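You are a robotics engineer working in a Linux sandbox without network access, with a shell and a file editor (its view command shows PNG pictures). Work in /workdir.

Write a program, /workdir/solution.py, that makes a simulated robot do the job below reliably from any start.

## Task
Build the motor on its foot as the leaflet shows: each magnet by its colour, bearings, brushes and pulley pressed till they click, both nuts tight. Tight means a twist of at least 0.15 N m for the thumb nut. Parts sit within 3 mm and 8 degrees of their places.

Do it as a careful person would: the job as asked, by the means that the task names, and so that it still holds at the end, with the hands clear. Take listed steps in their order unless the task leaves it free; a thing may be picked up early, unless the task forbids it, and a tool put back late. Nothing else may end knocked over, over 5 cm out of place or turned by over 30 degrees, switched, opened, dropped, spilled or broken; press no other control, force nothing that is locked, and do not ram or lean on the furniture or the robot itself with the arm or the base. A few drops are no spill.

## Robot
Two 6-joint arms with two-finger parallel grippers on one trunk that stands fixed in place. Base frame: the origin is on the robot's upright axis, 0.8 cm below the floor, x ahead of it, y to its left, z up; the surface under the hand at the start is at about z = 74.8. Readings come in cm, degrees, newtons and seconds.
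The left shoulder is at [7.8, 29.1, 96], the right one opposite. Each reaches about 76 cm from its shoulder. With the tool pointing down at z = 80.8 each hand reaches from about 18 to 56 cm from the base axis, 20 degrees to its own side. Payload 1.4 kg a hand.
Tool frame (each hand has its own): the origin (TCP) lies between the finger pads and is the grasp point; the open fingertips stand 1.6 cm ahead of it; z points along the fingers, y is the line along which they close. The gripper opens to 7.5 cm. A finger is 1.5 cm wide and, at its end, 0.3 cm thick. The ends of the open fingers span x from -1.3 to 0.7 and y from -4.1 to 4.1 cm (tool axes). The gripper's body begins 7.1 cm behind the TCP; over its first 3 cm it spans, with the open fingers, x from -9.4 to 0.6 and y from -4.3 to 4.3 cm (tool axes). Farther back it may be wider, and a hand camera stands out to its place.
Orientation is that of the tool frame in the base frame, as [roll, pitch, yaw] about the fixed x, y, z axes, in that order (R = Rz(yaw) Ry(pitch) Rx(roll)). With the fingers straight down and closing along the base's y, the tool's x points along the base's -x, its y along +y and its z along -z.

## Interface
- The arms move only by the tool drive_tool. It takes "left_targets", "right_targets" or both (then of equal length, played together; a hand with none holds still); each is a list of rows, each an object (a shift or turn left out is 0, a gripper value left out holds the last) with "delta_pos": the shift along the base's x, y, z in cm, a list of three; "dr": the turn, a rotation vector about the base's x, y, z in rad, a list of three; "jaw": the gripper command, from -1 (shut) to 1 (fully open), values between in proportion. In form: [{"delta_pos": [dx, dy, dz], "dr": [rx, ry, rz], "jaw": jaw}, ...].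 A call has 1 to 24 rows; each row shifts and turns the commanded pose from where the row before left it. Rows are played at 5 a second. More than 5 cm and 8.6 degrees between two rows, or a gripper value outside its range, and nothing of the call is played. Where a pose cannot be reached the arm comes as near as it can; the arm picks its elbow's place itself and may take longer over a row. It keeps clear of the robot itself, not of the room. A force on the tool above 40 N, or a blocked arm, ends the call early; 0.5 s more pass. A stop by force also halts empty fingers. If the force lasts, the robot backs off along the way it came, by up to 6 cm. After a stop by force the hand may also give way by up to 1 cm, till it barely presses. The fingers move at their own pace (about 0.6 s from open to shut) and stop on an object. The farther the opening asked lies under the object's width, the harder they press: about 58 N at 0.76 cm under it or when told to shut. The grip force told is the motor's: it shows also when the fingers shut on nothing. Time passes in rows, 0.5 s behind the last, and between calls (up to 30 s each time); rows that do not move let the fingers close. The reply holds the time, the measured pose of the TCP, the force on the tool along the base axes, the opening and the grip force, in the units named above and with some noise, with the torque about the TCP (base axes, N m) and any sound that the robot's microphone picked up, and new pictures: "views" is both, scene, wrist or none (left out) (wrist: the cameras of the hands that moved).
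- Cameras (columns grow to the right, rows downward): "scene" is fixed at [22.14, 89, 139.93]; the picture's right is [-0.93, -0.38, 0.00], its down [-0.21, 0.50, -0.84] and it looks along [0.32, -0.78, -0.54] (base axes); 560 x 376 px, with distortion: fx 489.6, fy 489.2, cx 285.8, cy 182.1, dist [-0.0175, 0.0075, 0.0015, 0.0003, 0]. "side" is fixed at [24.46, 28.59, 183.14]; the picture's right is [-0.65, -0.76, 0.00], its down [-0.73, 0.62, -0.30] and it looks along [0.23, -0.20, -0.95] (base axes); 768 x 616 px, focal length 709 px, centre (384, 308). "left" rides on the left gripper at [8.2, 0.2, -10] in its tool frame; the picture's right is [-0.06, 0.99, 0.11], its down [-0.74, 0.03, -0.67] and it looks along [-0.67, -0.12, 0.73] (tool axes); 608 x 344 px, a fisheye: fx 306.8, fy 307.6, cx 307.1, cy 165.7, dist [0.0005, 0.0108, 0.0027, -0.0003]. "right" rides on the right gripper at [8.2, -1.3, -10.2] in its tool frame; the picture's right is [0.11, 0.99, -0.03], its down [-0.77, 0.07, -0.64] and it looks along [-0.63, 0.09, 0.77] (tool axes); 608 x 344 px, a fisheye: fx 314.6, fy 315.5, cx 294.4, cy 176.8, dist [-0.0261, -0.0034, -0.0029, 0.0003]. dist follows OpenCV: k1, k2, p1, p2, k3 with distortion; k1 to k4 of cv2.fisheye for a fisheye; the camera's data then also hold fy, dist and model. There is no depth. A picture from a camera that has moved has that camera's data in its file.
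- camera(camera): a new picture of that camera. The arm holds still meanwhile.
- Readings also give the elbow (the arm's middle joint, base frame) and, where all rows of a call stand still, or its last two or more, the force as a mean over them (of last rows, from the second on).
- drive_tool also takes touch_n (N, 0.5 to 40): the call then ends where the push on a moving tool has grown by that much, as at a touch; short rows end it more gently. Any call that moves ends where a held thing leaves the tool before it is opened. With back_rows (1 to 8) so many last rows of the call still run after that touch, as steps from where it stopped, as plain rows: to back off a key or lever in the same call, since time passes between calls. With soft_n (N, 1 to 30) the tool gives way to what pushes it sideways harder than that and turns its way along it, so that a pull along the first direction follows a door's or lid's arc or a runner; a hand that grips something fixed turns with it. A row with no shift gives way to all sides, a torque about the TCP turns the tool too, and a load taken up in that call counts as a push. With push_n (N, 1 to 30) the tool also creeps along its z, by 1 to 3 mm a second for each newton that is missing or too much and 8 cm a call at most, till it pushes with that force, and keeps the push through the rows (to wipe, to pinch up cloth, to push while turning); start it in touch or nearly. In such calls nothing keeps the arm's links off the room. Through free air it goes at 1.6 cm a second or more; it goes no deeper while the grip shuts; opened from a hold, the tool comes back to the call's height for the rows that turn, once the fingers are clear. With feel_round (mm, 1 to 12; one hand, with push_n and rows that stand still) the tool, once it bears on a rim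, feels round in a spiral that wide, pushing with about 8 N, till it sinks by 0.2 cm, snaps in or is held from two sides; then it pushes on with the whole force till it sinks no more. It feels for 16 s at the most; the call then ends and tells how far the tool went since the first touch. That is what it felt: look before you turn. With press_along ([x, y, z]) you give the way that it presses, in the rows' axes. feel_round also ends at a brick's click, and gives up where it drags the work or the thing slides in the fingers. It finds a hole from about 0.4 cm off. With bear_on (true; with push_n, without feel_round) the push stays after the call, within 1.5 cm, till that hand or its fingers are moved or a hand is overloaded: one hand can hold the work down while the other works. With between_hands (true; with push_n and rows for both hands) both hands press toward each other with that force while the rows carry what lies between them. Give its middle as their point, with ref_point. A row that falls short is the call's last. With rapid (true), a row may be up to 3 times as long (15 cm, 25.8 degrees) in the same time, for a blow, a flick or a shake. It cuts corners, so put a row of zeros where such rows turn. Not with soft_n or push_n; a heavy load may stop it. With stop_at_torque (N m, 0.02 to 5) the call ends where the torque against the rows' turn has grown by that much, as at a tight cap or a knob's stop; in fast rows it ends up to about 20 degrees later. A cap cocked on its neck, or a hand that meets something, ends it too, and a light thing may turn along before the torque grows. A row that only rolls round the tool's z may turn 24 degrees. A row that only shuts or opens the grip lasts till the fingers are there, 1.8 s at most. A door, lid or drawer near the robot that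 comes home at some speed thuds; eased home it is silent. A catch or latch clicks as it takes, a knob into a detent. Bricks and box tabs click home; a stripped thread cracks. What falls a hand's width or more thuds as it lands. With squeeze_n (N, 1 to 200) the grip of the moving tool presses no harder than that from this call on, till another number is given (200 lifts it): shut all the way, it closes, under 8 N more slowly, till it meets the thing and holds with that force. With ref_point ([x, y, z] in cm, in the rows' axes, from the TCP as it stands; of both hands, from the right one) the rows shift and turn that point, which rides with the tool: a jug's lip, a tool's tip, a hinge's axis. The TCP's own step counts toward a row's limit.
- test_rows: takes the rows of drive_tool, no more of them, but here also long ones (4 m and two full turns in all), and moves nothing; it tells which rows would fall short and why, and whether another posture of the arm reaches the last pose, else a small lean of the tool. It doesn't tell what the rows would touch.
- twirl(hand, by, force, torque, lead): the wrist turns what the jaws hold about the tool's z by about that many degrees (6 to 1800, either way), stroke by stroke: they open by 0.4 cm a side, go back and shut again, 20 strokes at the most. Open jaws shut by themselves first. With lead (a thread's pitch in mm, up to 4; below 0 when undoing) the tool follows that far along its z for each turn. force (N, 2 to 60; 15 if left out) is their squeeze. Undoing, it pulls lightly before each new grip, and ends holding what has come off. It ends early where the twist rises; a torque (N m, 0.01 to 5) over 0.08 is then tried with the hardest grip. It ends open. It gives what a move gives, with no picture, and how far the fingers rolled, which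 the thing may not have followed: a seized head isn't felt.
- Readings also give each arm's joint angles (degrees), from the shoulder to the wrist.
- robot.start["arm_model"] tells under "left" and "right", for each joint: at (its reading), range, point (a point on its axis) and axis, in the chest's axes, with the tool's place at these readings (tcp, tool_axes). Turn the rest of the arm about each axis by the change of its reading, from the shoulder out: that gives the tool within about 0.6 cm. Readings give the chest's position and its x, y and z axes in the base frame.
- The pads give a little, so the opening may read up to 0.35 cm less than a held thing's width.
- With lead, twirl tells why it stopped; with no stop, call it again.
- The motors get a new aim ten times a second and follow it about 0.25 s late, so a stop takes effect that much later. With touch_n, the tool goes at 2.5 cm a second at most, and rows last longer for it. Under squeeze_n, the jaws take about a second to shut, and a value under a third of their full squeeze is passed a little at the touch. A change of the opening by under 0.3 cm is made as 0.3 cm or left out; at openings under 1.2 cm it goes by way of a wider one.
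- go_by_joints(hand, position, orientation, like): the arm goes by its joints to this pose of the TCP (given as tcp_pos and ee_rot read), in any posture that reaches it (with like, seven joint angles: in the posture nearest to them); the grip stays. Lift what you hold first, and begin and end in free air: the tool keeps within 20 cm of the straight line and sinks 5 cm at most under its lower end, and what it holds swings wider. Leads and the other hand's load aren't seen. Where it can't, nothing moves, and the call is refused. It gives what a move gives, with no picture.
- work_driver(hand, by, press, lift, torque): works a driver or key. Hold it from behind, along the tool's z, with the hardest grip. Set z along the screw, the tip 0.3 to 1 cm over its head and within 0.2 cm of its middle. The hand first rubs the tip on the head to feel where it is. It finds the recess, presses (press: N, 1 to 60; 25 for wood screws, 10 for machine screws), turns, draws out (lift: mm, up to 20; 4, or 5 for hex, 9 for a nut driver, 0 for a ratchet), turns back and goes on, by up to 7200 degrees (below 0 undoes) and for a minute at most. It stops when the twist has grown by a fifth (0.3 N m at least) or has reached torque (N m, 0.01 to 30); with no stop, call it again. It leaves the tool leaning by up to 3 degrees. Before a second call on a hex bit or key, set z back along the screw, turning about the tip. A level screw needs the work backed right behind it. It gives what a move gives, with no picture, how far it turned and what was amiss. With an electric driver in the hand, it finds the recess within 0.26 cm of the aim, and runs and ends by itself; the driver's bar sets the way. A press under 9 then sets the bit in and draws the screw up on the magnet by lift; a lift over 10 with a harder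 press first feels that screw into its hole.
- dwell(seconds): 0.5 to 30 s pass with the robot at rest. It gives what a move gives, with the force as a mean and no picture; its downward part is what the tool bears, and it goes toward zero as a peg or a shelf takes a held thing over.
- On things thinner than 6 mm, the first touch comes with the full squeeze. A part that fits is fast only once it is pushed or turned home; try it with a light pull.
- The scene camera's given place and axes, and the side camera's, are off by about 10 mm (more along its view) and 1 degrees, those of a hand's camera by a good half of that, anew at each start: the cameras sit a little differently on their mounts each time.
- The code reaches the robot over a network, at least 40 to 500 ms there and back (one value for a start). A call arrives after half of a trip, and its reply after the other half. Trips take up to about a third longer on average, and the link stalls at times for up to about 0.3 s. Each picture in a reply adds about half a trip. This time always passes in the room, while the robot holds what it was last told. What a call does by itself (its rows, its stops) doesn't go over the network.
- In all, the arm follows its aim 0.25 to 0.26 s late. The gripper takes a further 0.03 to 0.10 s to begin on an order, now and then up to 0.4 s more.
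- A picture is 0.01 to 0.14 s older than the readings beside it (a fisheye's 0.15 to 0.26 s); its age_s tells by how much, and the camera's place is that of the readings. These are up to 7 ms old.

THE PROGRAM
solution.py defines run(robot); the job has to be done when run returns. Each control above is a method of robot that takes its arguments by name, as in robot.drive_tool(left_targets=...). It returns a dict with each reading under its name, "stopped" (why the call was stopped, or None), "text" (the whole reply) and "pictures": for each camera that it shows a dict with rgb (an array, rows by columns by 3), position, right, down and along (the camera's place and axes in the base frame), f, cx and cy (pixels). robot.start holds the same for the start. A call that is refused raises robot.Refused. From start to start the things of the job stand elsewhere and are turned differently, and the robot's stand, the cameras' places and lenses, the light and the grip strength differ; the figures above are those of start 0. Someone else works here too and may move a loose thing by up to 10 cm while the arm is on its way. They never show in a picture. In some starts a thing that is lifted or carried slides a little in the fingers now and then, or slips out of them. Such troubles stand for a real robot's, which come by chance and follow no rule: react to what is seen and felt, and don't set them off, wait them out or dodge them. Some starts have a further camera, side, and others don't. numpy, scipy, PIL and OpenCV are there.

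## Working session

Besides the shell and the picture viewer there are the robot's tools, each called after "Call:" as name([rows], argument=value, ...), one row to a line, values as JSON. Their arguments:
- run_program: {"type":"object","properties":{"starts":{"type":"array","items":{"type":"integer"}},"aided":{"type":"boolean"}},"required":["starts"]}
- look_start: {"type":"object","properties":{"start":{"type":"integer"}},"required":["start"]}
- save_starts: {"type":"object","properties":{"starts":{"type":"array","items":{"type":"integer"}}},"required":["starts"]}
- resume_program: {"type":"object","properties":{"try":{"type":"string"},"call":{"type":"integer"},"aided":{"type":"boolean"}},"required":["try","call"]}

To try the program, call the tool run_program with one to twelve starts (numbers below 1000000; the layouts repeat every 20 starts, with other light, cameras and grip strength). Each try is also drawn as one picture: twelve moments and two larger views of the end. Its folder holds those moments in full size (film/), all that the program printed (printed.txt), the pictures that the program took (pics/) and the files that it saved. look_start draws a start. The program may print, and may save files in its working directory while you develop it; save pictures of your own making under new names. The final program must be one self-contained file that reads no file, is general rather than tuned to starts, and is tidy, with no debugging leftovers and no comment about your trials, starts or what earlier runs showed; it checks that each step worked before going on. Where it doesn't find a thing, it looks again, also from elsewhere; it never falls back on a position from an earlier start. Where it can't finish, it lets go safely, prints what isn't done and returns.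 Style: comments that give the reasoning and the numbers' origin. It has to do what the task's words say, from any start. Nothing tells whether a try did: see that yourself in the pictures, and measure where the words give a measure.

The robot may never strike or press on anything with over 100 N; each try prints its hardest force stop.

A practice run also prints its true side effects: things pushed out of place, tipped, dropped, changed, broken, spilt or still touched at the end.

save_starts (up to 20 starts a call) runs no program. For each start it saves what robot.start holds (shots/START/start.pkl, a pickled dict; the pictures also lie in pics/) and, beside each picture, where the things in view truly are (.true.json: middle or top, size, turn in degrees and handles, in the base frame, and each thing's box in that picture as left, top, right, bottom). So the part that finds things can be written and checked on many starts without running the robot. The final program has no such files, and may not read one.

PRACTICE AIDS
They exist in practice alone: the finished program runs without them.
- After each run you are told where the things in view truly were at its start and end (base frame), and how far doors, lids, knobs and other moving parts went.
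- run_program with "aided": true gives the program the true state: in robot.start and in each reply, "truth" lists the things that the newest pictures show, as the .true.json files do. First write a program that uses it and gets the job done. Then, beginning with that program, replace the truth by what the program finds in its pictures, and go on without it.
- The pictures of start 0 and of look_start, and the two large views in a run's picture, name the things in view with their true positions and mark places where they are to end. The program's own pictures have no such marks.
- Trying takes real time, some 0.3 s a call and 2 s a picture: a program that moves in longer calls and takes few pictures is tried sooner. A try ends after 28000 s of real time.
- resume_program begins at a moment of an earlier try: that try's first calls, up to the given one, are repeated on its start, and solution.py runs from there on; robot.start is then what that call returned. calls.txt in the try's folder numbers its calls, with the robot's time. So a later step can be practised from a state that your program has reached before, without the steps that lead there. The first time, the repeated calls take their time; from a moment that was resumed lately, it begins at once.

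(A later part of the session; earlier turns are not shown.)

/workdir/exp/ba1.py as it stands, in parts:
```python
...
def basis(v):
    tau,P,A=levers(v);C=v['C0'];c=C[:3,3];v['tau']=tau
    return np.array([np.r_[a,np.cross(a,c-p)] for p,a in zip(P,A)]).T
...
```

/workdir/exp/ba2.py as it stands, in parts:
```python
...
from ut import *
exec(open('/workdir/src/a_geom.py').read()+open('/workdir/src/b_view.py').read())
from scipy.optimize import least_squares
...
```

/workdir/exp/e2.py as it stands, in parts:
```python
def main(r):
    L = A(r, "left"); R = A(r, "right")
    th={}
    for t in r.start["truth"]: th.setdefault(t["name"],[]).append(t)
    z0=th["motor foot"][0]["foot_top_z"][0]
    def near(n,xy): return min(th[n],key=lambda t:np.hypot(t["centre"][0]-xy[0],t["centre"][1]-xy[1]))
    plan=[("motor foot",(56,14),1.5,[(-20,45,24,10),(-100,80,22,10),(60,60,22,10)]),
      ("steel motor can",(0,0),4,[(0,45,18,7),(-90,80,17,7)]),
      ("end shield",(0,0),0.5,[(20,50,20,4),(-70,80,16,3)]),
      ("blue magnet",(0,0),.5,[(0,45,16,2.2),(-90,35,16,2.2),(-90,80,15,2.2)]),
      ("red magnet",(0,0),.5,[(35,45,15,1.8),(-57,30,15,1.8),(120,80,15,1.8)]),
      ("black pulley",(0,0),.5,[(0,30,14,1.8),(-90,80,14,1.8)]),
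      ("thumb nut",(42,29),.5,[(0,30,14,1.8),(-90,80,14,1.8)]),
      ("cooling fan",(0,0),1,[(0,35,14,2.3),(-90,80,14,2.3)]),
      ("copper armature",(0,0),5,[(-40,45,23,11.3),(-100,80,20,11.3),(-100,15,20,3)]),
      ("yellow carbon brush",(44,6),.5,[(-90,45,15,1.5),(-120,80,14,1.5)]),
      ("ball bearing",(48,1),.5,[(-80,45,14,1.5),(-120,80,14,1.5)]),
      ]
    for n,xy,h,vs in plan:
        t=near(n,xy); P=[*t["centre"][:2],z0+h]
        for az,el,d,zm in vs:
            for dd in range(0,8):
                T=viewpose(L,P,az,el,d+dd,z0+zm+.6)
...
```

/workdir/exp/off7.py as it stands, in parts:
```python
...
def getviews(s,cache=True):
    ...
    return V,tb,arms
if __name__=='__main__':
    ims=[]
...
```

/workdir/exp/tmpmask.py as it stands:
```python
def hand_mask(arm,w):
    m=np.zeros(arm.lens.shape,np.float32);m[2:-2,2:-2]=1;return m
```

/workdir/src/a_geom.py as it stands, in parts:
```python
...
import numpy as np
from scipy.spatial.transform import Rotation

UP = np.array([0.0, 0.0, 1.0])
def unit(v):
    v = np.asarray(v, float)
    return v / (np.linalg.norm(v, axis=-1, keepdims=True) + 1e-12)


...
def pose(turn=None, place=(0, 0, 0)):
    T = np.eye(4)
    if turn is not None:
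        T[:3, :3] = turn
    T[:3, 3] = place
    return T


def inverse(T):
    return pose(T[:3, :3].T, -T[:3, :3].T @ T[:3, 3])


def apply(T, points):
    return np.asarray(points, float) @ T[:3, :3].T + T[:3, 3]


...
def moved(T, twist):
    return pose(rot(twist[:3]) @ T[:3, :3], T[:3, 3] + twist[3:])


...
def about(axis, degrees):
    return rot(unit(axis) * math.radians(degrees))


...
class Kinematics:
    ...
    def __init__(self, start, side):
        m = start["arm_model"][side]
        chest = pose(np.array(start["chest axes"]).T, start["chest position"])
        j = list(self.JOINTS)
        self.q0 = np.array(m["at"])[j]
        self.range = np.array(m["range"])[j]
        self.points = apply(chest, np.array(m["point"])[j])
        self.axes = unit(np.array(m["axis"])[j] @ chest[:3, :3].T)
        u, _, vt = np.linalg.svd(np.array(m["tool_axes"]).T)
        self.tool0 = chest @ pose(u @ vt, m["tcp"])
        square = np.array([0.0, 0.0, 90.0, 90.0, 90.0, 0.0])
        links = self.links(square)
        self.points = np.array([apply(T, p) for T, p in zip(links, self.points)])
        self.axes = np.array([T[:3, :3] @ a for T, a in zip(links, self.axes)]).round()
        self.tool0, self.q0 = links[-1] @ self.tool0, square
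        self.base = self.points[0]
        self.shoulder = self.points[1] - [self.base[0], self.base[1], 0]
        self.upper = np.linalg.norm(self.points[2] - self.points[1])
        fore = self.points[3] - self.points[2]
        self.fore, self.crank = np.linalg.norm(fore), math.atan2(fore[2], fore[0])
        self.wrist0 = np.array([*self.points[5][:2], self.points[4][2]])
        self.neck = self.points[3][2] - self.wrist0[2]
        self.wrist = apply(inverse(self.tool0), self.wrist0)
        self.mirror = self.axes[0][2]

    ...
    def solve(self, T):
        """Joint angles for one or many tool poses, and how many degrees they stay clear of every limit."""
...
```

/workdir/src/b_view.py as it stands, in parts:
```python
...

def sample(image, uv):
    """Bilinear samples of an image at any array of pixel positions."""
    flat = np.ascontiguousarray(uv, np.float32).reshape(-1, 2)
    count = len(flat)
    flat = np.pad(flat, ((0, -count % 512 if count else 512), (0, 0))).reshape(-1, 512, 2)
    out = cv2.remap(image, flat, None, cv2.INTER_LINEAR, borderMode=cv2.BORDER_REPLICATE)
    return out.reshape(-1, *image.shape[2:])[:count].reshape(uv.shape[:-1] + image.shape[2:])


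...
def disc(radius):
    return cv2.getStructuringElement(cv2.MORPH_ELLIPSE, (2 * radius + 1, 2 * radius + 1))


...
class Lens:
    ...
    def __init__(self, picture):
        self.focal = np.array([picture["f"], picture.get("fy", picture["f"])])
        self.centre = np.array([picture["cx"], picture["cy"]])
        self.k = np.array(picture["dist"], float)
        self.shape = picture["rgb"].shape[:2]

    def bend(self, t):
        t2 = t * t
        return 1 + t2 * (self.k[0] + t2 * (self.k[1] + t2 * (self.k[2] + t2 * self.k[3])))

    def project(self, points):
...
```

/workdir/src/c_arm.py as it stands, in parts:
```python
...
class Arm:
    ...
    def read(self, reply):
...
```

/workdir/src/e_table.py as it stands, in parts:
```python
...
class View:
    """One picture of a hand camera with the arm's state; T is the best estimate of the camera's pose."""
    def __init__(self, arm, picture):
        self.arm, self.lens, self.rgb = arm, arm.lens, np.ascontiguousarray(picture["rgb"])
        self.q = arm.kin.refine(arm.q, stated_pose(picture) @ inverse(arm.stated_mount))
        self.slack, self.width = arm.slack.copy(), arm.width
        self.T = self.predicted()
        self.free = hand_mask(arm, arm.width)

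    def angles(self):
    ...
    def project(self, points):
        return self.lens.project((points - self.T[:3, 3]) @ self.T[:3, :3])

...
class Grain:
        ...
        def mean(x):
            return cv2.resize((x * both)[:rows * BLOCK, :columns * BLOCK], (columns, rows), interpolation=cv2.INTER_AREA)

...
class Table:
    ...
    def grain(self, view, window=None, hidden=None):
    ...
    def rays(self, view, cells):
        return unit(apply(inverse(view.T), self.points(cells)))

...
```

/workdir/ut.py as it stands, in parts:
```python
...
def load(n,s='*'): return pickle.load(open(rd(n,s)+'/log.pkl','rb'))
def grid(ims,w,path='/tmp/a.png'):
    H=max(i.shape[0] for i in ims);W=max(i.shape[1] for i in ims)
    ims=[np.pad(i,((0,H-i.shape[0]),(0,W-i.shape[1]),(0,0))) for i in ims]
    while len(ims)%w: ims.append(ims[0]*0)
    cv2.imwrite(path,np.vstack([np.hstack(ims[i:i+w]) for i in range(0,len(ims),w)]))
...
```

View /tmp/a.png

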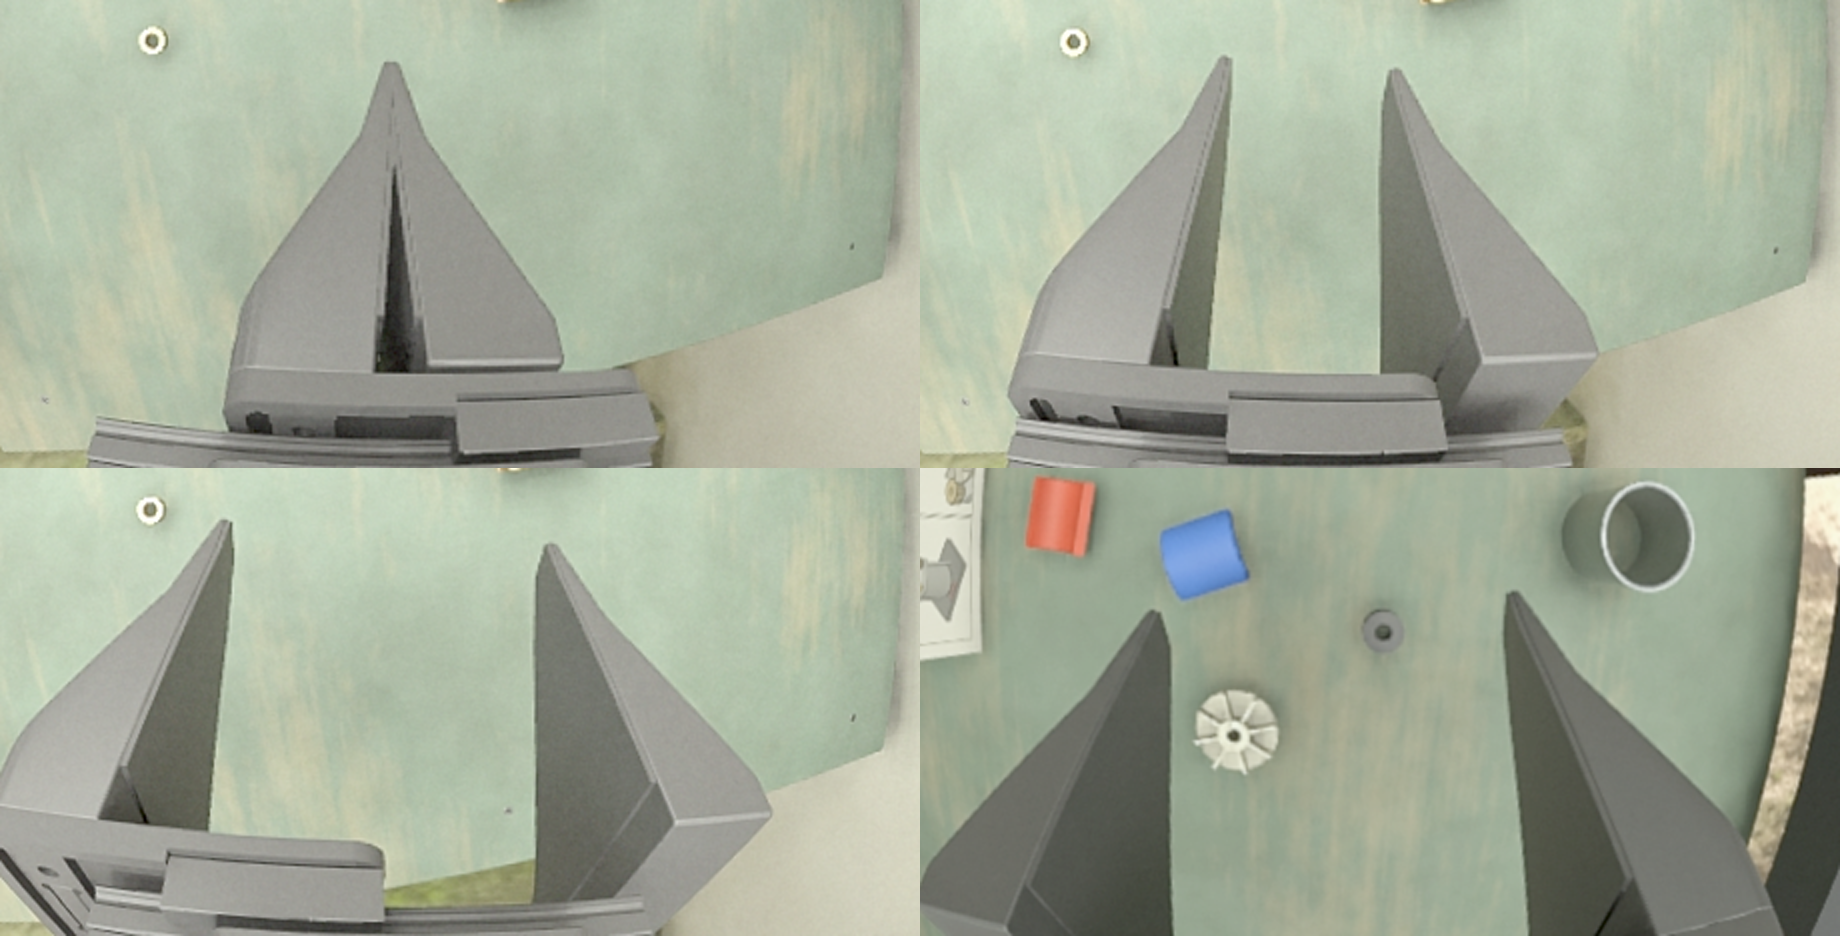

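View /tmp/b.png

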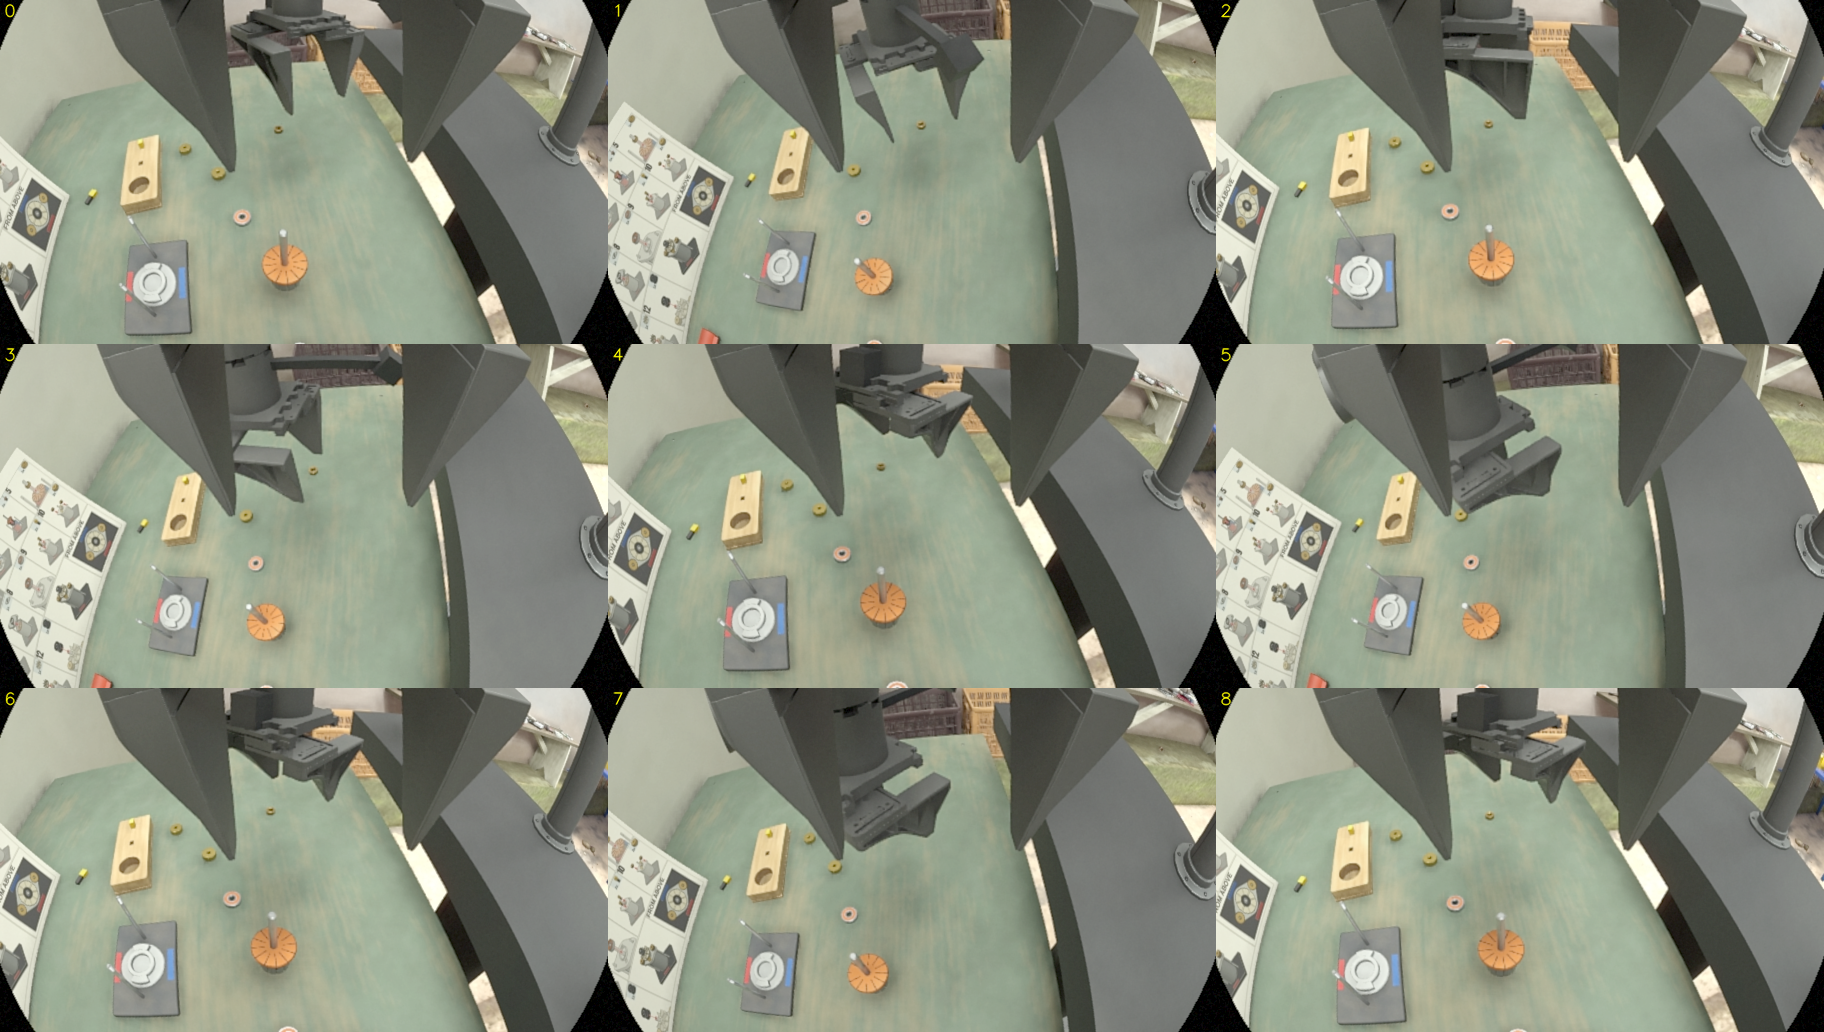

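```bash
cd /workdir; cat > exp/fing1.py <<'E'
exec(open('/workdir/exp/off7.py').read().split("if __name__")[0])
V,tb,arms=getviews(17);F=[v for v in V if v.tag=='finger'];a=arms[1]
print([v.width for v in F])
def tri(obs):
    A=np.zeros((3,3));b=np.zeros(3);L=[]
    for w,sg,x,y in obs:
        d=a.stated_mount[:3,:3]@a.lens.rays(np.array([80+(x+.5)/2-.5,110+(y+.5)/2-.5]));o=a.stated_mount[:3,3].copy()
        d=d*[1,sg,1];o=o*[1,sg,1]-[0,w/2,0];P=np.eye(3)-np.outer(d,d);A+=P;b+=P@o;L.append((P,o))
    p=np.linalg.solve(A,b);return p.round(2),np.round([np.linalg.norm(P@(p-o)) for P,o in L],2)
print('tip',tri([(0,1,396,62),(0,-1,388,62),(3.75,-1,305,57),(3.75,1,475,69),(7.5,-1,227,52),(7.5,1,551,76)]))
print('padtop',tri([(3.75,1,547,319),(3.75,-1,248,311),(7.5,1,655,315),(7.5,-1,124,299)]))
print('inbase',tri([(0,1,427,361),(3.75,1,563,358),(7.5,1,677,354)]))
print('outbase',tri([(0,1,563,360),(3.75,1,677,353),(7.5,1,772,344)]))
print('shoulder',tri([(0,1,555,316),(0,-1,246,291),(3.75,1,665,312),(3.75,-1,132,272)]))
print('knee',tri([(0,1,427,139),(0,-1,361,135),(3.75,-1,263,129),(3.75,1,522,146),(7.5,-1,168,124),(7.5,1,612,152)]))
ims=[]
for s in (17,7):
  V,tb,arms=getviews(s);T=None
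  for v in V:
    if v.tag=='posed': T=v.T@inverse(v.arm.mount)
    if v.tag=='other':
        c=apply(inverse(T),v.T[:3,3]);d=unit(c-[-4,0,-6]);ims.append((d,v,T,c))
out=[]
for want in ([0,1,0],[0,-1,0],[1,0,0],[-1,0,0]):
    d,v,T,c=max(ims,key=lambda x:x[0]@want);print(want,c)
    U,W=np.meshgrid(np.arange(-12,12,.05),np.arange(-16,3,.05))
    P=np.stack([U,0*U+want[1]*4.5,W],-1) if want[1] else np.stack([0*U+(0.6 if want[0]>0 else -9.4),U,W],-1)
    im=(255*(sample(v.rgb,v.project(apply(T,P)))[:,:,::-1]/255.)**.55).astype(np.uint8).copy()
    for u in range(-12,12,2):
        cv2.putText(im,str(u),((u+12)*20-4,375),0,.35,(0,0,255),1)
        for w in range(-16,3,2): cv2.circle(im,((u+12)*20,(w+16)*20),1,(0,0,255) if w else (255,0,0),-1)
    out.append(im)
grid(out,4)
E
python3 exp/fing1.py
```

```text
[0.0, 1.9, 3.8, 5.6, 7.5, 0.0, 1.9, 3.7, 5.6, 7.5]
tip (array([-0.13,  0.19,  2.14]), array([0.24, 0.05, 0.18, 0.15, 0.22, 0.05]))
padtop (array([-0.19,  0.55, -4.98]), array([0.11, 0.02, 0.03, 0.13]))
inbase (array([ 0.58,  0.19, -6.16]), array([0.01, 0.03, 0.02]))
outbase (array([ 0.41,  2.17, -6.05]), array([0.02, 0.  , 0.01]))
shoulder (array([ 0.28,  2.34, -5.04]), array([0.16, 0.1 , 0.13, 0.21]))
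knee (array([ 0.18,  0.73, -1.08]), array([0.22, 0.07, 0.13, 0.14, 0.18, 0.02]))
[0, 1, 0] [ -0.755  30.257 -15.807]
[0, -1, 0] [ 26.827   0.745 -23.258]
[1, 0, 0] [ 26.827   0.745 -23.258]
[-1, 0, 0] [-26.555  15.679 -15.334]
```

View /tmp/a.png

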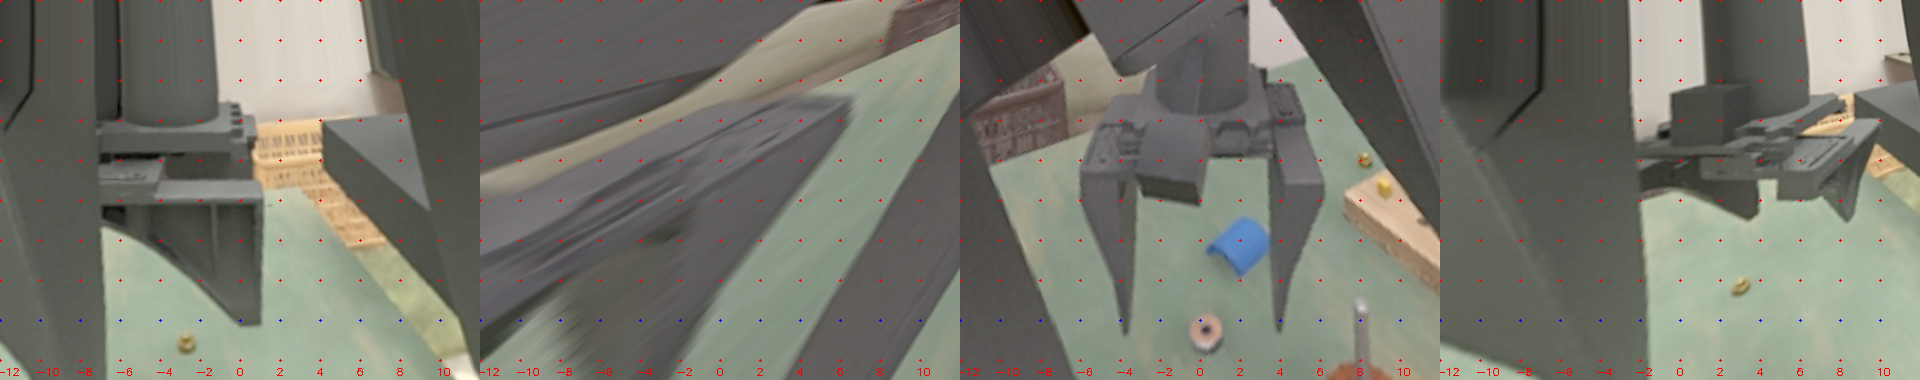

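```bash
cd /workdir; cat > src/d_shapes.py <<'E'


# ---------------------------------------------------------------- shapes of the parts

def circle(radius, x=0.0, y=0.0, start=0.0, end=360.0):
    whole = end - start >= 360
    a = np.radians(np.linspace(start, end, int((end - start) / (7.5 if radius > 0.7 else 15)) + (not whole), endpoint=not whole))
    return np.c_[x + radius * np.cos(a), y + radius * np.sin(a)]


def oblong(length, width, x=0.0, y=0.0, turn=0.0):
    corners = np.array([[-1, -1], [1, -1], [1, 1], [-1, 1]]) * [length / 2, width / 2] + [x, y]
    return corners @ about(UP, turn)[:2, :2].T


def sector(inner, outer, middle, half):
    span = {"start": middle - half, "end": middle + half}
    return np.vstack([circle(outer, **span), circle(inner, **span)[::-1]])


def hull(*outlines):
    points = np.vstack(outlines)
    return points[ConvexHull(points).vertices]


class Prism:
    """An outline with holes, drawn out along z from low to high."""
    CELL, RIM = 0.04, 2.0

    def __init__(self, colour, low, high, outline, *holes):
        self.colour, self.low, self.high = colour, low, high
        self.loops = [outline] + [hole[::-1] for hole in holes]
        self.box = np.array([[*outline.min(0), low], [*outline.max(0), high]])
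        self.field = None

    def flat_distance(self, xy):
        origin = self.box[0, :2] - self.RIM
        if self.field is None:
            size = ((self.box[1, :2] + self.RIM - origin) / self.CELL).astype(int) + 2
            cells = (np.stack(np.meshgrid(*map(np.arange, size)), -1) * self.CELL + origin).astype(np.float32)
            nearest, inside = np.full(cells.shape[:2], np.inf), np.zeros(cells.shape[:2], bool)
            for loop in self.loops:
                for a, b in zip(loop, np.roll(loop, -1, 0)):
                    x, y, d = cells[..., 0] - a[0], cells[..., 1] - a[1], b - a
                    t = np.clip((x * d[0] + y * d[1]) / (d @ d), 0, 1)
                    nearest = np.minimum(nearest, (x - t * d[0]) ** 2 + (y - t * d[1]) ** 2)
                    inside ^= ((cells[..., 1] < a[1]) != (cells[..., 1] < b[1])) & ((x * d[1] < y * d[0]) == (d[1] > 0))
            self.field = (np.sqrt(nearest) * np.where(inside, -1, 1)).astype(np.float32)
        within = np.clip(xy, origin, self.box[1, :2] + self.RIM)
        d, beyond = sample(self.field, (within - origin) / self.CELL), np.linalg.norm(xy - within, axis=-1)
        return np.where(beyond > 0, np.hypot(d, beyond), d)

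    def distance(self, points):
        flat = self.flat_distance(points[..., :2])
        tall = np.maximum(self.low - points[..., 2], points[..., 2] - self.high)
        return np.where((flat > 0) & (tall > 0), np.hypot(flat, tall), np.maximum(flat, tall))

    def entry(self, origins, rays, shrink=0.0):
        """How far each ray runs before it is inside; infinite if it misses."""
        with np.errstate(divide="ignore", invalid="ignore"):
            a, b = (self.box[0] + shrink - origins) / rays, (self.box[1] - shrink - origins) / rays
        first, last = np.maximum(np.minimum(a, b).max(-1), 0), np.maximum(a, b).min(-1)
        out, through = np.full(len(rays), np.inf), np.flatnonzero(first < last)
        if len(through) and self.high - self.low > 2 * shrink:
            first, last = first[through, None], last[through, None]
            t = first + (last - first) * np.linspace(0, 1, int(min((last - first).max() / 0.08, 60)) + 2)
            xy = np.broadcast_to(origins, rays.shape)[through, None, :2] + t[..., None] * rays[through, None, :2]
            out[through] = np.where(self.flat_distance(xy) < -shrink, t, np.inf).min(1)
        return out

    def edges(self, eye, spacing):
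        """Points, directions and outward normals along the rims, the corners and the outline as seen from eye."""
        out = []
        for loop in self.loops:
            sides = np.roll(loop, -1, 0) - loop
            lengths, ahead = np.linalg.norm(sides, axis=1), unit(sides)
            normals, ends = ahead[:, ::-1] * [1, -1], np.cumsum(lengths)
            count = max(int(ends[-1] / spacing), 8)
            along = (np.arange(count) + 0.5) * ends[-1] / count
            k = np.searchsorted(ends, along)
            xy, zero = loop[k] + ahead[k] * (along - ends[k] + lengths[k])[:, None], np.zeros(count)
            for z, face in ((self.low, -1), (self.high, 1)):
                out.append(np.c_[xy, zero + z, ahead[k], zero, normals[k], zero + face])
            facing = ((eye[:2] - loop) * normals).sum(1) > 0
            corner = (facing != np.roll(facing, 1)) | (facing & ((normals * np.roll(normals, 1, 0)).sum(1) < 0.7))
            count = int((self.high - self.low) / spacing)
            for k in np.flatnonzero(corner) if count else ():
                row = np.tile([*loop[k], 0, 0, 0, 1, *unit(normals[k] + normals[k - 1]), 0], (count, 1))
                row[:, 2] = self.low + (np.arange(count) + 0.5) * (self.high - self.low) / count
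                out.append(row)
        return np.vstack(out)


class Shape:
    def __init__(self, *prisms):
        self.prisms = prisms
        self.box = np.array([np.min([p.box[0] for p in prisms], 0), np.max([p.box[1] for p in prisms], 0)])
        self.middle, self.radius = self.box.mean(0), np.linalg.norm(self.box[1] - self.box[0]) / 2
        corners = np.vstack([np.c_[p.loops[0], np.full(len(p.loops[0]), z)] for p in prisms for z in (p.low, p.high)])
        self.corners = corners[ConvexHull(corners).vertices]

    def distance(self, points):
        return np.min([p.distance(points) for p in self.prisms], 0)


STUD, WINDOW = 3.9, 1.95
SHAPES = {
    "foot": Shape(
        Prism("dark", 0, 0.8, oblong(12.4, 8.4)),
        Prism("red", 0.8, 0.82, oblong(4.0, 0.8, 0, -3.6)), Prism("blue", 0.8, 0.82, oblong(4.0, 0.8, 0, 3.6)),
        Prism("light", 0.8, 1.2, circle(2.9)), Prism("light", 1.2, 1.7, circle(1.8), circle(1.25)),
        Prism("light", 1.2, 1.7, sector(1.7, 2.55, 0, 27)), Prism("light", 1.2, 1.7, sector(1.7, 2.55, 180, 27)),
        Prism("steel", 0.8, 9.5, circle(0.25, STUD)), Prism("steel", 0.8, 9.5, circle(0.25, -STUD))),
    "bearing": Shape(Prism("steel", 0, 0.8, circle(1.2), circle(0.45)), Prism("orange", -0.01, 0.81, circle(1.05), circle(0.65))),
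    "red magnet": Shape(Prism("red", 0, 4.4, sector(1.95, 2.55, 90, 58))),
    "blue magnet": Shape(Prism("blue", 0, 4.4, sector(1.95, 2.55, 90, 58))),
    "armature": Shape(
        Prism("steel", 0, 10.9, circle(0.4)), Prism("copper", 0.9, 1.4, circle(1.35)), Prism("steel", 1.4, 4.2, circle(1.65)),
        Prism("copper", 5.0, 5.3, circle(2.34))),
    "spacer": Shape(Prism("brass", 0, 0.8, circle(0.8), circle(0.45))),
    "can": Shape(Prism("steel", 0, 6.2, circle(2.9), circle(2.65))),
    "shield": Shape(
        Prism("light", 0, 0.8, hull(circle(2.9), circle(0.9, STUD), circle(0.9, -STUD)), circle(0.5), circle(0.33, STUD),
              circle(0.33, -STUD), oblong(0.9, 0.7, 0, WINDOW), oblong(0.9, 0.7, 0, -WINDOW)),
        Prism("light", 0.8, 1.3, circle(1.48), circle(1.25))),
    "brush": Shape(Prism("dark", 0, 1.8, oblong(0.8, 0.6)), Prism("yellow", 1.8, 2.95, oblong(1.2, 0.8))),
    "nut": Shape(Prism("brass", 0, 0.4, circle(0.6), circle(0.3)), Prism("brass", 0.4, 1.3, circle(1.08), circle(0.3))),
    "fan": Shape(
        Prism("cream", 0, 2.0, circle(0.85), circle(0.45)), Prism("cream", 0.8, 1.0, circle(2.5), circle(0.45)),
        *[Prism("cream", 1.0, 2.0, oblong(1.7, 0.16, 1.6, 0, 45 * k)) for k in range(8)]),
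    "pulley": Shape(
        Prism("dark", 0, 0.3, circle(1.2), circle(0.45)), Prism("dark", 0.3, 1.1, circle(0.9), circle(0.45)),
        Prism("dark", 1.1, 1.4, circle(1.2), circle(0.45))),
    "block": Shape(
        Prism("wood", 0, 0.6, oblong(15.0, 6.0)),
        Prism("wood", 0, 2.4, oblong(15.0, 6.0), circle(1.8, -3.6), oblong(0.9, 0.7, 1.2), oblong(0.9, 0.7, 5.2))),
}


class Body:
    """A thing in the room: a shape, its size against the nominal one, and its pose."""

    def __init__(self, kind, T, scale):
        self.kind, self.shape, self.T, self.scale = kind, SHAPES[kind], T, scale

    def at(self, T):
        return Body(self.kind, T, self.scale)

    def local(self, points):
        return (points - self.T[:3, 3]) @ self.T[:3, :3] / self.scale

    def world(self, points):
        return apply(self.T, np.asarray(points) * self.scale)

    def middle(self):
        return self.world(self.shape.middle)

    def corners(self):
        return self.world(self.shape.corners)

    def distance(self, points, exact_within=3.0):
        p = self.local(points)
        d = np.linalg.norm(np.maximum(np.maximum(self.shape.box[0] - p, p - self.shape.box[1]), 0), axis=-1)
        near = d < exact_within
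        if near.any():
            d[near] = self.shape.distance(p[near])
        return d * self.scale

    def entries(self, origins, rays, shrink=0.0):
        origins, rays = self.local(origins), rays @ self.T[:3, :3]
        out = np.full((len(self.shape.prisms), len(rays)), np.inf)
        near = np.linalg.norm(np.cross(self.shape.middle - origins, rays), axis=-1) < self.shape.radius
        if near.any():
            origins = np.broadcast_to(origins, rays.shape)[near]
            out[:, near] = [p.entry(origins, rays[near], shrink) for p in self.shape.prisms]
        return out * self.scale

    def edges(self, eye):
        """The edges that the body itself doesn't hide from eye, about four pixels apart."""
        local = self.local(eye)
        spacing = max(np.linalg.norm(local - self.shape.middle) / 75, 0.15)
        rows = [p.edges(local, spacing) for p in self.shape.prisms]
        owner, rows = np.repeat(np.arange(len(rows)), [len(r) for r in rows]), np.vstack(rows)
        # A rim that goes on flush into a neighbouring prism is no edge.
        real = self.shape.distance(rows[:, :3] + rows[:, 6:] * [0.06, 0.06, -0.005]) > 0
        points = self.world(rows[real, :3])
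        seen = np.isinf(self.entries(points, unit(eye - points), 0.025).min(0))
        self.debug = (rows[real][seen], owner[real][seen])
        return points[seen], rows[real][seen, 3:6] @ self.T[:3, :3].T


# ---------------------------------------------------------------- shape of the hand

class Convex:
    """A convex piece of the hand in tool axes; it rides along y with `slide` times the opening."""

    def __init__(self, corners, slide=0.0):
        self.corners, self.slide = np.array(corners, float), np.array([0, slide, 0])
        self.planes = np.unique(ConvexHull(self.corners).equations.round(5), axis=0)

    def blocks(self, a, b, width, swell):
        """Which of the straight lines from the points a to b pass through the piece."""
        da, db = ((p - self.slide * width) @ self.planes[:, :3].T + self.planes[:, 3] - swell for p in (a, b))
        t = da / (da - db + 1e-12)
        first, last = np.where(da > 0, t, 0).max(-1), np.where(db > 0, t, 1).min(-1)
        return (first < last) & ~((da > 0) & (db > 0)).any(-1)


def brick(xs, ys, zs, slide=0.0):
    return Convex(list(itertools.product(xs, ys, zs)), slide)


TIP = np.array([0.2, 0.0, 1.6])
FINGER_END = [[0.7, 0, 1.6], [-0.3, 0, 1.6], [0.7, 0.2, 1.6], [-0.3, 0.2, 1.6], [0.7, 0, -1.6], [0.7, 0.75, -1.6], [-3.8, 0, -1.6], [-3.8, 0.75, -1.6]]
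FINGER_ROOT = FINGER_END[4:] + [[0.7, 2.35, -5.5], [0.7, 2.35, -7], [0.7, 0.3, -7], [-9.4, 0.3, -7], [-9.4, 2.35, -7], [-9.4, 2.35, -5.5], [-9.4, 0.2, -3.6], [-9.4, 1.6, -3.6]]
FINGERS = [Convex(np.array(piece) * [1, side, 1], side / 2) for piece in (FINGER_END, FINGER_ROOT) for side in (1, -1)]
HAND = FINGERS + [
    brick((-4.4, 0.7), (-2.4, 3.6), (-8.0, -6.6), -0.5), brick((-9.4, -4.4), (-3.6, 2.4), (-8.0, -6.6), 0.5),
    brick((-9.6, 0.7), (-4.3, 4.3), (-10.1, -7.4)), brick((-9.6, -1.4), (-3, 3), (-20, -10))]
FINGER_LINES = [[[0.7, 0.22, 1.4], [0.7, 0.7, -1.3]], [[0.7, 0.9, -2.0], [0.7, 2.1, -5.0]],
                [[-0.5, 0, 1.4], [-3.5, 0, -1.3]], [[0.6, 0, 1.6], [-0.2, 0, 1.6]]]


def hand_mask(arm, width):
    """1 where a picture shows the room: not the own fingers, and not the black beyond the fisheye's circle."""
    free = np.zeros(arm.lens.shape, np.uint8)
    free[2:-2, 2:-2] = 1
    for piece in HAND[:-1]:
        corners = apply(inverse(arm.mount), piece.corners + piece.slide * width)
        lines = corners[:, None] + (corners[None] - corners[:, None]) * np.array([0, 0.25, 0.5])[:, None, None, None]
        cv2.fillConvexPoly(free, cv2.convexHull(arm.lens.project(lines.reshape(-1, 3)).round().astype(np.int32)), 0)
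    return cv2.erode(free * arm.lens.lit, disc(3)).astype(np.float32)
E
sed -i 's/^from scipy.spatial.transform import Rotation/from scipy.spatial import ConvexHull\nfrom scipy.spatial.transform import Rotation/' src/a_geom.py
python3 - <<'E'
s=open('/workdir/src/b_view.py').read()
s=s.replace('''        self.shape = picture["rgb"].shape[:2]
''','''        self.shape = picture["rgb"].shape[:2]
        radius = np.linalg.norm(np.stack(np.meshgrid(*map(np.arange, self.shape[::-1])), -1) - self.centre, axis=-1)
        rings = radius.astype(int).ravel()
        light = np.bincount(rings, picture["rgb"].max(-1).ravel() > 22) / np.maximum(np.bincount(rings), 1)
        self.lit = (radius < np.flatnonzero(light > 0.5).max() - 6).astype(np.uint8)
''').replace("def sample(image, uv):","def sample(image, uv, method=cv2.INTER_LINEAR):").replace("flat, None, cv2.INTER_LINEAR,","flat, None, method,")
open('/workdir/src/b_view.py','w').write(s)
E
cat > src/f_fit.py <<'E'


# ---------------------------------------------------------------- fitting shapes to the edges in pictures

class Profiles:
    """How strong an edge a view shows at each half pixel across expected edges."""

    def __init__(self, view, points, directions, reach):
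        self.view, self.points = view, points
        self.uv = view.project(points)
        ahead = unit(view.project(points + 0.02 * directions) - self.uv)
        self.normal = ahead[:, ::-1] * [1, -1]
        self.offsets = np.arange(-reach - 1.5, reach + 1.6, 0.5)
        across = self.uv[:, None] + self.normal[:, None] * self.offsets[:, None]
        lines = sample(view.image(), across + ahead[:, None] * np.array([-1.3, 0, 1.3])[:, None, None, None], cv2.INTER_CUBIC)
        self.slope = gaussian_filter1d(lines.mean(0), 1.3, axis=1, order=1, mode="nearest") * 2
        skew = gaussian_filter1d(lines[2] - lines[0], 1.3, axis=1, mode="nearest") / 2.6
        self.raw = np.sqrt(np.maximum((self.slope ** 2).sum(-1) - (skew ** 2).sum(-1), 0))
        # Half strength at a step of some 8 % a pixel, which is well above the sensor's grain.
        level = 3 + 0.08 * lines[1].mean((1, 2))[:, None]
        self.strength = self.raw ** 2 / (self.raw ** 2 + level ** 2)

    def jacobian(self, pivot):
        """Pixels across each edge for a turn about pivot and for a shift."""
        shift = np.stack([((self.view.project(self.points + 0.01 * e) - self.uv) * self.normal).sum(1) * 100 for e in np.eye(3)], 1)
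        return np.c_[np.cross(self.points - pivot, shift), shift]

    def peaks(self, expected, width):
        """The place and strength of the likeliest edge near the expected offsets."""
        raw, rows = self.raw, np.arange(len(self.raw))
        crest = (raw[:, 1:-1] >= raw[:, :-2]) & (raw[:, 1:-1] > raw[:, 2:])
        merit = crest * self.strength[:, 1:-1] * raw[:, 1:-1] ** 0.3
        k = (merit * np.exp(-0.5 * ((self.offsets[1:-1] - expected[:, None]) / width) ** 2)).argmax(1) + 1
        a, b, c = raw[rows, k - 1], raw[rows, k], raw[rows, k + 1]
        return self.offsets[k] + np.clip(0.25 * (c - a) / (2 * b - a - c + 1e-6), -0.25, 0.25), self.strength[rows, k] * crest[rows, k - 1]


def align(profiles, pivot, basis, offset, search):
    """The twist basis @ x that lays expected edges on seen ones; x + offset is a priori normal with unit spread.

    Returns x, its covariance and the share of the edges that is then found in the pictures.
    """
    Js = [p.jacobian(pivot) @ basis for p in profiles]
    size = basis.shape[1]
    x = np.zeros(size)
    if search:
        rng = np.random.default_rng(0)
        # Trials are spread where the pictures can tell them apart, and draw together round the best ones.
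        pixels = math.sqrt(np.mean(np.vstack(Js) ** 2) * size)
        trials = np.vstack([x, rng.normal(0, 1.1, (900, size)) - offset])
        for spread in (0.3, 0.1, 0.0):
            merit = -0.004 * ((trials + offset) ** 2).sum(1)
            for p, J in zip(profiles, Js):
                table = gaussian_filter1d(p.strength, max(pixels * spread, 0.5), axis=1, mode="constant")[::2]
                table[:, [0, -1]] = 0
                k = np.clip((J[::2] @ trials.T - p.offsets[0]) * 2 + 0.5, 0, table.shape[1] - 1).astype(int)
                merit += np.take_along_axis(table, k, 1).sum(0) * 2 / sum(map(len, Js))
            best = trials[np.argsort(-merit)[:10]]
            trials = np.vstack([best, np.repeat(best, 50, 0) + rng.normal(0, spread + 1e-9, (500, size))])
        x = best[0]
    for width in (2.0, 1.4, 1.0, 0.8, 0.8):
        H, g, found = np.eye(size), x + offset, []
        for p, J in zip(profiles, Js):
            place, strength = p.peaks(J @ x, width)
            miss = J @ x - place
            found.append(strength / (1 + (miss / width) ** 2) ** 2)
            # Half a pixel of error per edge point; neighbours share much of theirs.
            weight = found[-1] / 0.5 ** 2 * min(1, 150 / len(J))
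            H, g = H + J.T @ (J * weight[:, None]), g + J.T @ (miss * weight)
        x = x - np.linalg.solve(H, g)
    return x, np.linalg.inv(H), np.concatenate(found).mean()


def unhidden(view, points, others):
    """Which points the view shows, with the hands as they stood and the other bodies in the way."""
    eye = view.T[:3, 3]
    seen = sample(view.lens.lit, view.project(points), cv2.INTER_NEAREST) > 0
    for tool, width in view.hands():
        a, b = (apply(inverse(tool), p) for p in (points, eye))
        for piece in HAND:
            seen &= ~piece.blocks(a, b, width, 0.14)
    rays = unit(eye - points)
    for other in others:
        seen &= other.entries(points, rays, 0.025).min(0) > np.linalg.norm(eye - points, axis=-1)
    return seen


def spread(turn, shift):
    """A basis of twists from the spreads of the turn (degrees) and of the shift (cm) along the base's axes."""
    sigma = np.r_[np.radians(turn) * np.ones(3), np.array(shift) * np.ones(3)]
    return np.diag(sigma)[:, sigma > 0]


def on_table(turn, shift):
    return spread((0, 0, turn), (shift, shift, 0))


class Fit:
    """Moves bodies, as one rigid group, onto their edges in the views."""

    def __init__(self, bodies, views, basis, others=(), rounds=3, search=True):
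        self.pivot, self.x = bodies[0].middle(), np.zeros(basis.shape[1])
        self.support, self.count, self.doubt = 0.0, 0, basis @ basis.T
        self.change = np.eye(4)
        starts = [body.T for body in bodies]
        for turn in range(rounds):
            wide, profiles = search and turn < (rounds + 1) // 3, []
            for view in views:
                eye, edges = view.T[:3, 3], []
                for body in bodies:
                    points, directions = body.edges(eye)
                    seen = unhidden(view, points, [b for b in (*bodies, *others) if b is not body])
                    seen &= np.abs((unit(points - eye) * directions).sum(1)) < 0.97
                    edges.append(np.c_[points, directions][seen])
                edges = np.vstack(edges)
                if len(edges) >= 6:
                    sway = np.abs(basis[3:]).max() + np.abs(basis[:3]).max() * bodies[0].shape.radius
                    reach = min(3 + 2.2 * sway * view.lens.focal[0] / np.linalg.norm(eye - self.pivot), 60) if wide else 4
                    profiles.append(Profiles(view, edges[:, :3], edges[:, 3:], round(reach)))
            if not profiles:
                self.support, self.count = 0.0, 0
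                break
            step, doubt, self.support = align(profiles, self.pivot + (basis @ self.x)[3:], basis, self.x, wide)
            self.x, self.doubt = self.x + step, basis @ doubt @ basis.T
            self.count = sum(len(p.uv) for p in profiles)
            self.change = moved(pose(None, self.pivot), basis @ self.x) @ pose(None, -self.pivot)
            for body, T in zip(bodies, starts):
                body.T = self.change @ T
        self.twist = basis @ self.x


def finger_edges(width, eye):
    points, directions = [], []
    for side, (k, line) in itertools.product((1, -1), enumerate(FINGER_LINES)):
        # The pad's edges are outlines only when the camera looks at the pad's face.
        if k < 2 or width / 2 - side * eye[1] > 1.0:
            a, b = (np.array(line) + [0, width / 2, 0]) * [1, side, 1]
            count = 4 if k == 3 else 16
            points.append(a + (b - a) * np.linspace(0, 1, count)[:, None])
            directions.append(np.tile(unit(b - a), (count, 1)))
    return np.vstack(points), np.vstack(directions)
E
sed -i 's/^from scipy.spatial import ConvexHull/from scipy.ndimage import gaussian_filter1d\nfrom scipy.spatial import ConvexHull/' src/a_geom.py
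python3 - <<'E'
s=open('/workdir/src/e_table.py').read()
s=s.replace('''        self.free = hand_mask(arm, arm.width)
''','''        self.other_hand = (arm.other.tool(), arm.other.width)
        self.floats = None

    @property
    def free(self):
        return hand_mask(self.arm, self.width)

    def image(self):
        if self.floats is None:
            self.floats = self.rgb.astype(np.float32)
        return self.floats

    def hands(self):
        return (self.T @ inverse(self.arm.mount), self.width), self.other_hand
''')
open('/workdir/src/e_table.py','w').write(s)
s=open('/workdir/src/b_view.py').read()
s=s.replace("- 6).astype(np.uint8)\n","- 6).astype(np.uint8)\n        self.lit = np.pad(self.lit[3:-3, 3:-3], 3)\n")
open('/workdir/src/b_view.py','w').write(s)
s=open('/workdir/exp/off7.py').read()
s=s.replace("    V=[]\n","    V=[];arms[0].other,arms[1].other=arms[1],arms[0]\n")
open('/workdir/exp/off7.py','w').write(s)
E
cat > exp/fing2.py <<'E'
exec(open('/workdir/exp/off7.py').read().split("if __name__")[0])
from scipy.optimize import least_squares
from scipy.sparse import lil_matrix
cams=[]
for s in range(20):
    if s in (7,17):
        V,tb,arms=getviews(s)
        for a in arms: cams.append((a,[v for v in V if v.tag=='finger' and v.arm is a]))
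    else:
        class R: start=pickle.load(open(f'/workdir/shots/{s}/start.pkl','rb'))
        for x in('left','right'):
            a=Arm(R,x);a.other=a;cams.append((a,[View(a,R.start['pictures'][x])]))
for a,vs in cams:
    a.mount=a.stated_mount
    for v,w in zip(vs[::-1],(7.5,5.625,3.75,1.875,0)): v.width=w
B=spread(.55,.55)
def fitm(a,vs):
    x=np.zeros(6);a.mount=a.stated_mount;pv=a.mount[:3,3]
    for t in range(5):
        P=[]
        for v in vs: v.T=a.mount;P.append(Profiles(v,*finger_edges(v.width,pv),50 if t<2 else 4))
        st,d,sup=align(P,pv,-B,x,t<2);x+=st;a.mount=moved(a.stated_mount,B@x)
    return x,sup,P
for it in range(3):
    obs=[];X=[]
    for i,(a,vs) in enumerate(cams):
        x,sup,P=fitm(a,vs);X.append(np.r_[x,sup])
        for v,p in zip(vs,P):
            t,w=p.peaks(np.zeros(len(p.uv)),2.5 if it==0 else 1.2);obs.append((i,v,p.uv+p.normal*t[:,None],p.normal,w*(sup>.3)))
    X=np.array(X);print('sup',np.sort(X[:,6]).round(2)[[0,1,2,3,10,20,39]],'x',X[:,:6].mean(0),X[:,:6].std(0))
    L0=np.array(FINGER_LINES);xs=X[:,:6].copy();dl=np.zeros(24)
    def res(i,x,dl):
        global FINGER_LINES
        FINGER_LINES=L0+dl.reshape(4,2,3);out=[]
        for k,v,uv,n,w in obs:
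            if k==i:
                v.T=moved(v.arm.stated_mount,B@x);out.append(((v.project(finger_edges(v.width,v.arm.stated_mount[:3,3])[0])-uv)*n).sum(1)*w/.4)
        return np.concatenate(out)
    for k in range(5):
        H=np.eye(264);H[240:,240:]*=1/.3**2;g=np.r_[xs.ravel(),dl/.3**2]
        for i in range(40):
            r=res(i,xs[i],dl);J=np.array([(res(i,xs[i]+e[:6]*1e-3,dl+e[6:]*1e-3)-r)*1e3 for e in np.eye(30)]).T;w=1/(1+(r/2)**2)
            ix=np.r_[6*i:6*i+6,240:264];H[np.ix_(ix,ix)]+=J.T@(J*w[:,None]);g[ix]+=J.T@(r*w)
        d=-np.linalg.solve(H,g);xs+=d[:240].reshape(40,6);dl+=d[240:]
    print('rms',np.median(np.abs(np.concatenate([res(i,xs[i],dl) for i in range(40)])))*.4,FINGER_LINES.round(2).tolist())
print(xs.mean(0)*.55,xs.std(0)*.55,xs[[14,15,34,35]]*.55)
ims=[]
for i,k in ((35,0),(35,4),(0,0),(9,0)):
    a,vs=cams[i];fitm(a,vs);v=vs[k];v.T=a.mount;im=cv2.resize((v.rgb[:,:,::-1]*(1+(1-v.free[...,None])*[1,0,0])).clip(0,255).astype(np.uint8),None,fx=1.5,fy=1.5)
    for u in v.project(finger_edges(v.width,a.mount[:3,3])[0]): cv2.circle(im,tuple(((u+.5)*1.5-.5).round().astype(int)),1,(0,0,255),-1)
    ims.append(im[130:])
grid(ims,2)
E
time python3 exp/fing2.py
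```

```text
sup [0.43 0.44 0.48 0.54 0.61 0.65 0.71] x [-0.189  2.792 -0.084 -0.671  0.041 -0.207] [0.595 0.653 0.626 0.658 0.669 1.12 ]
rms 0.13377543291495644 [[[0.64, 0.29, 1.27], [0.69, 0.73, -1.4]], [[0.77, 0.92, -2.03], [0.83, 1.99, -4.74]], [[0.58, -0.01, 2.55], [-4.38, 0.07, -2.66]], [[0.88, 0.01, 1.58], [-0.05, 0.01, 1.54]]]
sup [0.44 0.45 0.48 0.54 0.68 0.7  0.78] x [-0.184  0.113 -0.088 -0.139  0.041  0.03 ] [0.624 0.672 0.479 0.669 0.674 1.112]
rms 0.1223024658104178 [[[0.63, 0.3, 1.16], [0.69, 0.73, -1.45]], [[0.78, 0.92, -2.11], [0.84, 1.95, -4.72]], [[-0.45, -0.02, 1.75], [-2.61, 0.1, -1.14]], [[0.87, 0.01, 1.54], [-0.03, 0.02, 1.51]]]
sup [0.48 0.49 0.49 0.54 0.67 0.69 0.75] x [-0.156 -0.443  0.024  0.012  0.069 -0.206] [0.687 0.656 0.421 0.692 0.655 1.107]
rms 0.10552913800855915 [[[0.71, 0.33, 1.18], [0.76, 0.76, -1.44]], [[0.83, 1.0, -2.09], [0.88, 2.05, -4.72]], [[-0.32, 0.01, 1.79], [-3.79, 0.1, -2.52]], [[1.02, 0.03, 1.68], [0.46, 0.01, 1.63]]]
[-0.084  0.017 -0.016  0.015  0.032  0.085] [0.357 0.379 0.292 0.374 0.378 0.613] [[-0.637  0.236 -0.162  0.048 -0.216 -0.174]
 [-0.161  0.092 -0.672  0.347  0.776 -0.272]
 [ 0.287 -0.118  0.283 -0.359  0.294  1.128]
 [-0.311  0.398 -0.126  0.442  0.108 -0.22 ]]
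real	0m16.809s
user	0m16.147s
sys	0m0.559s
```

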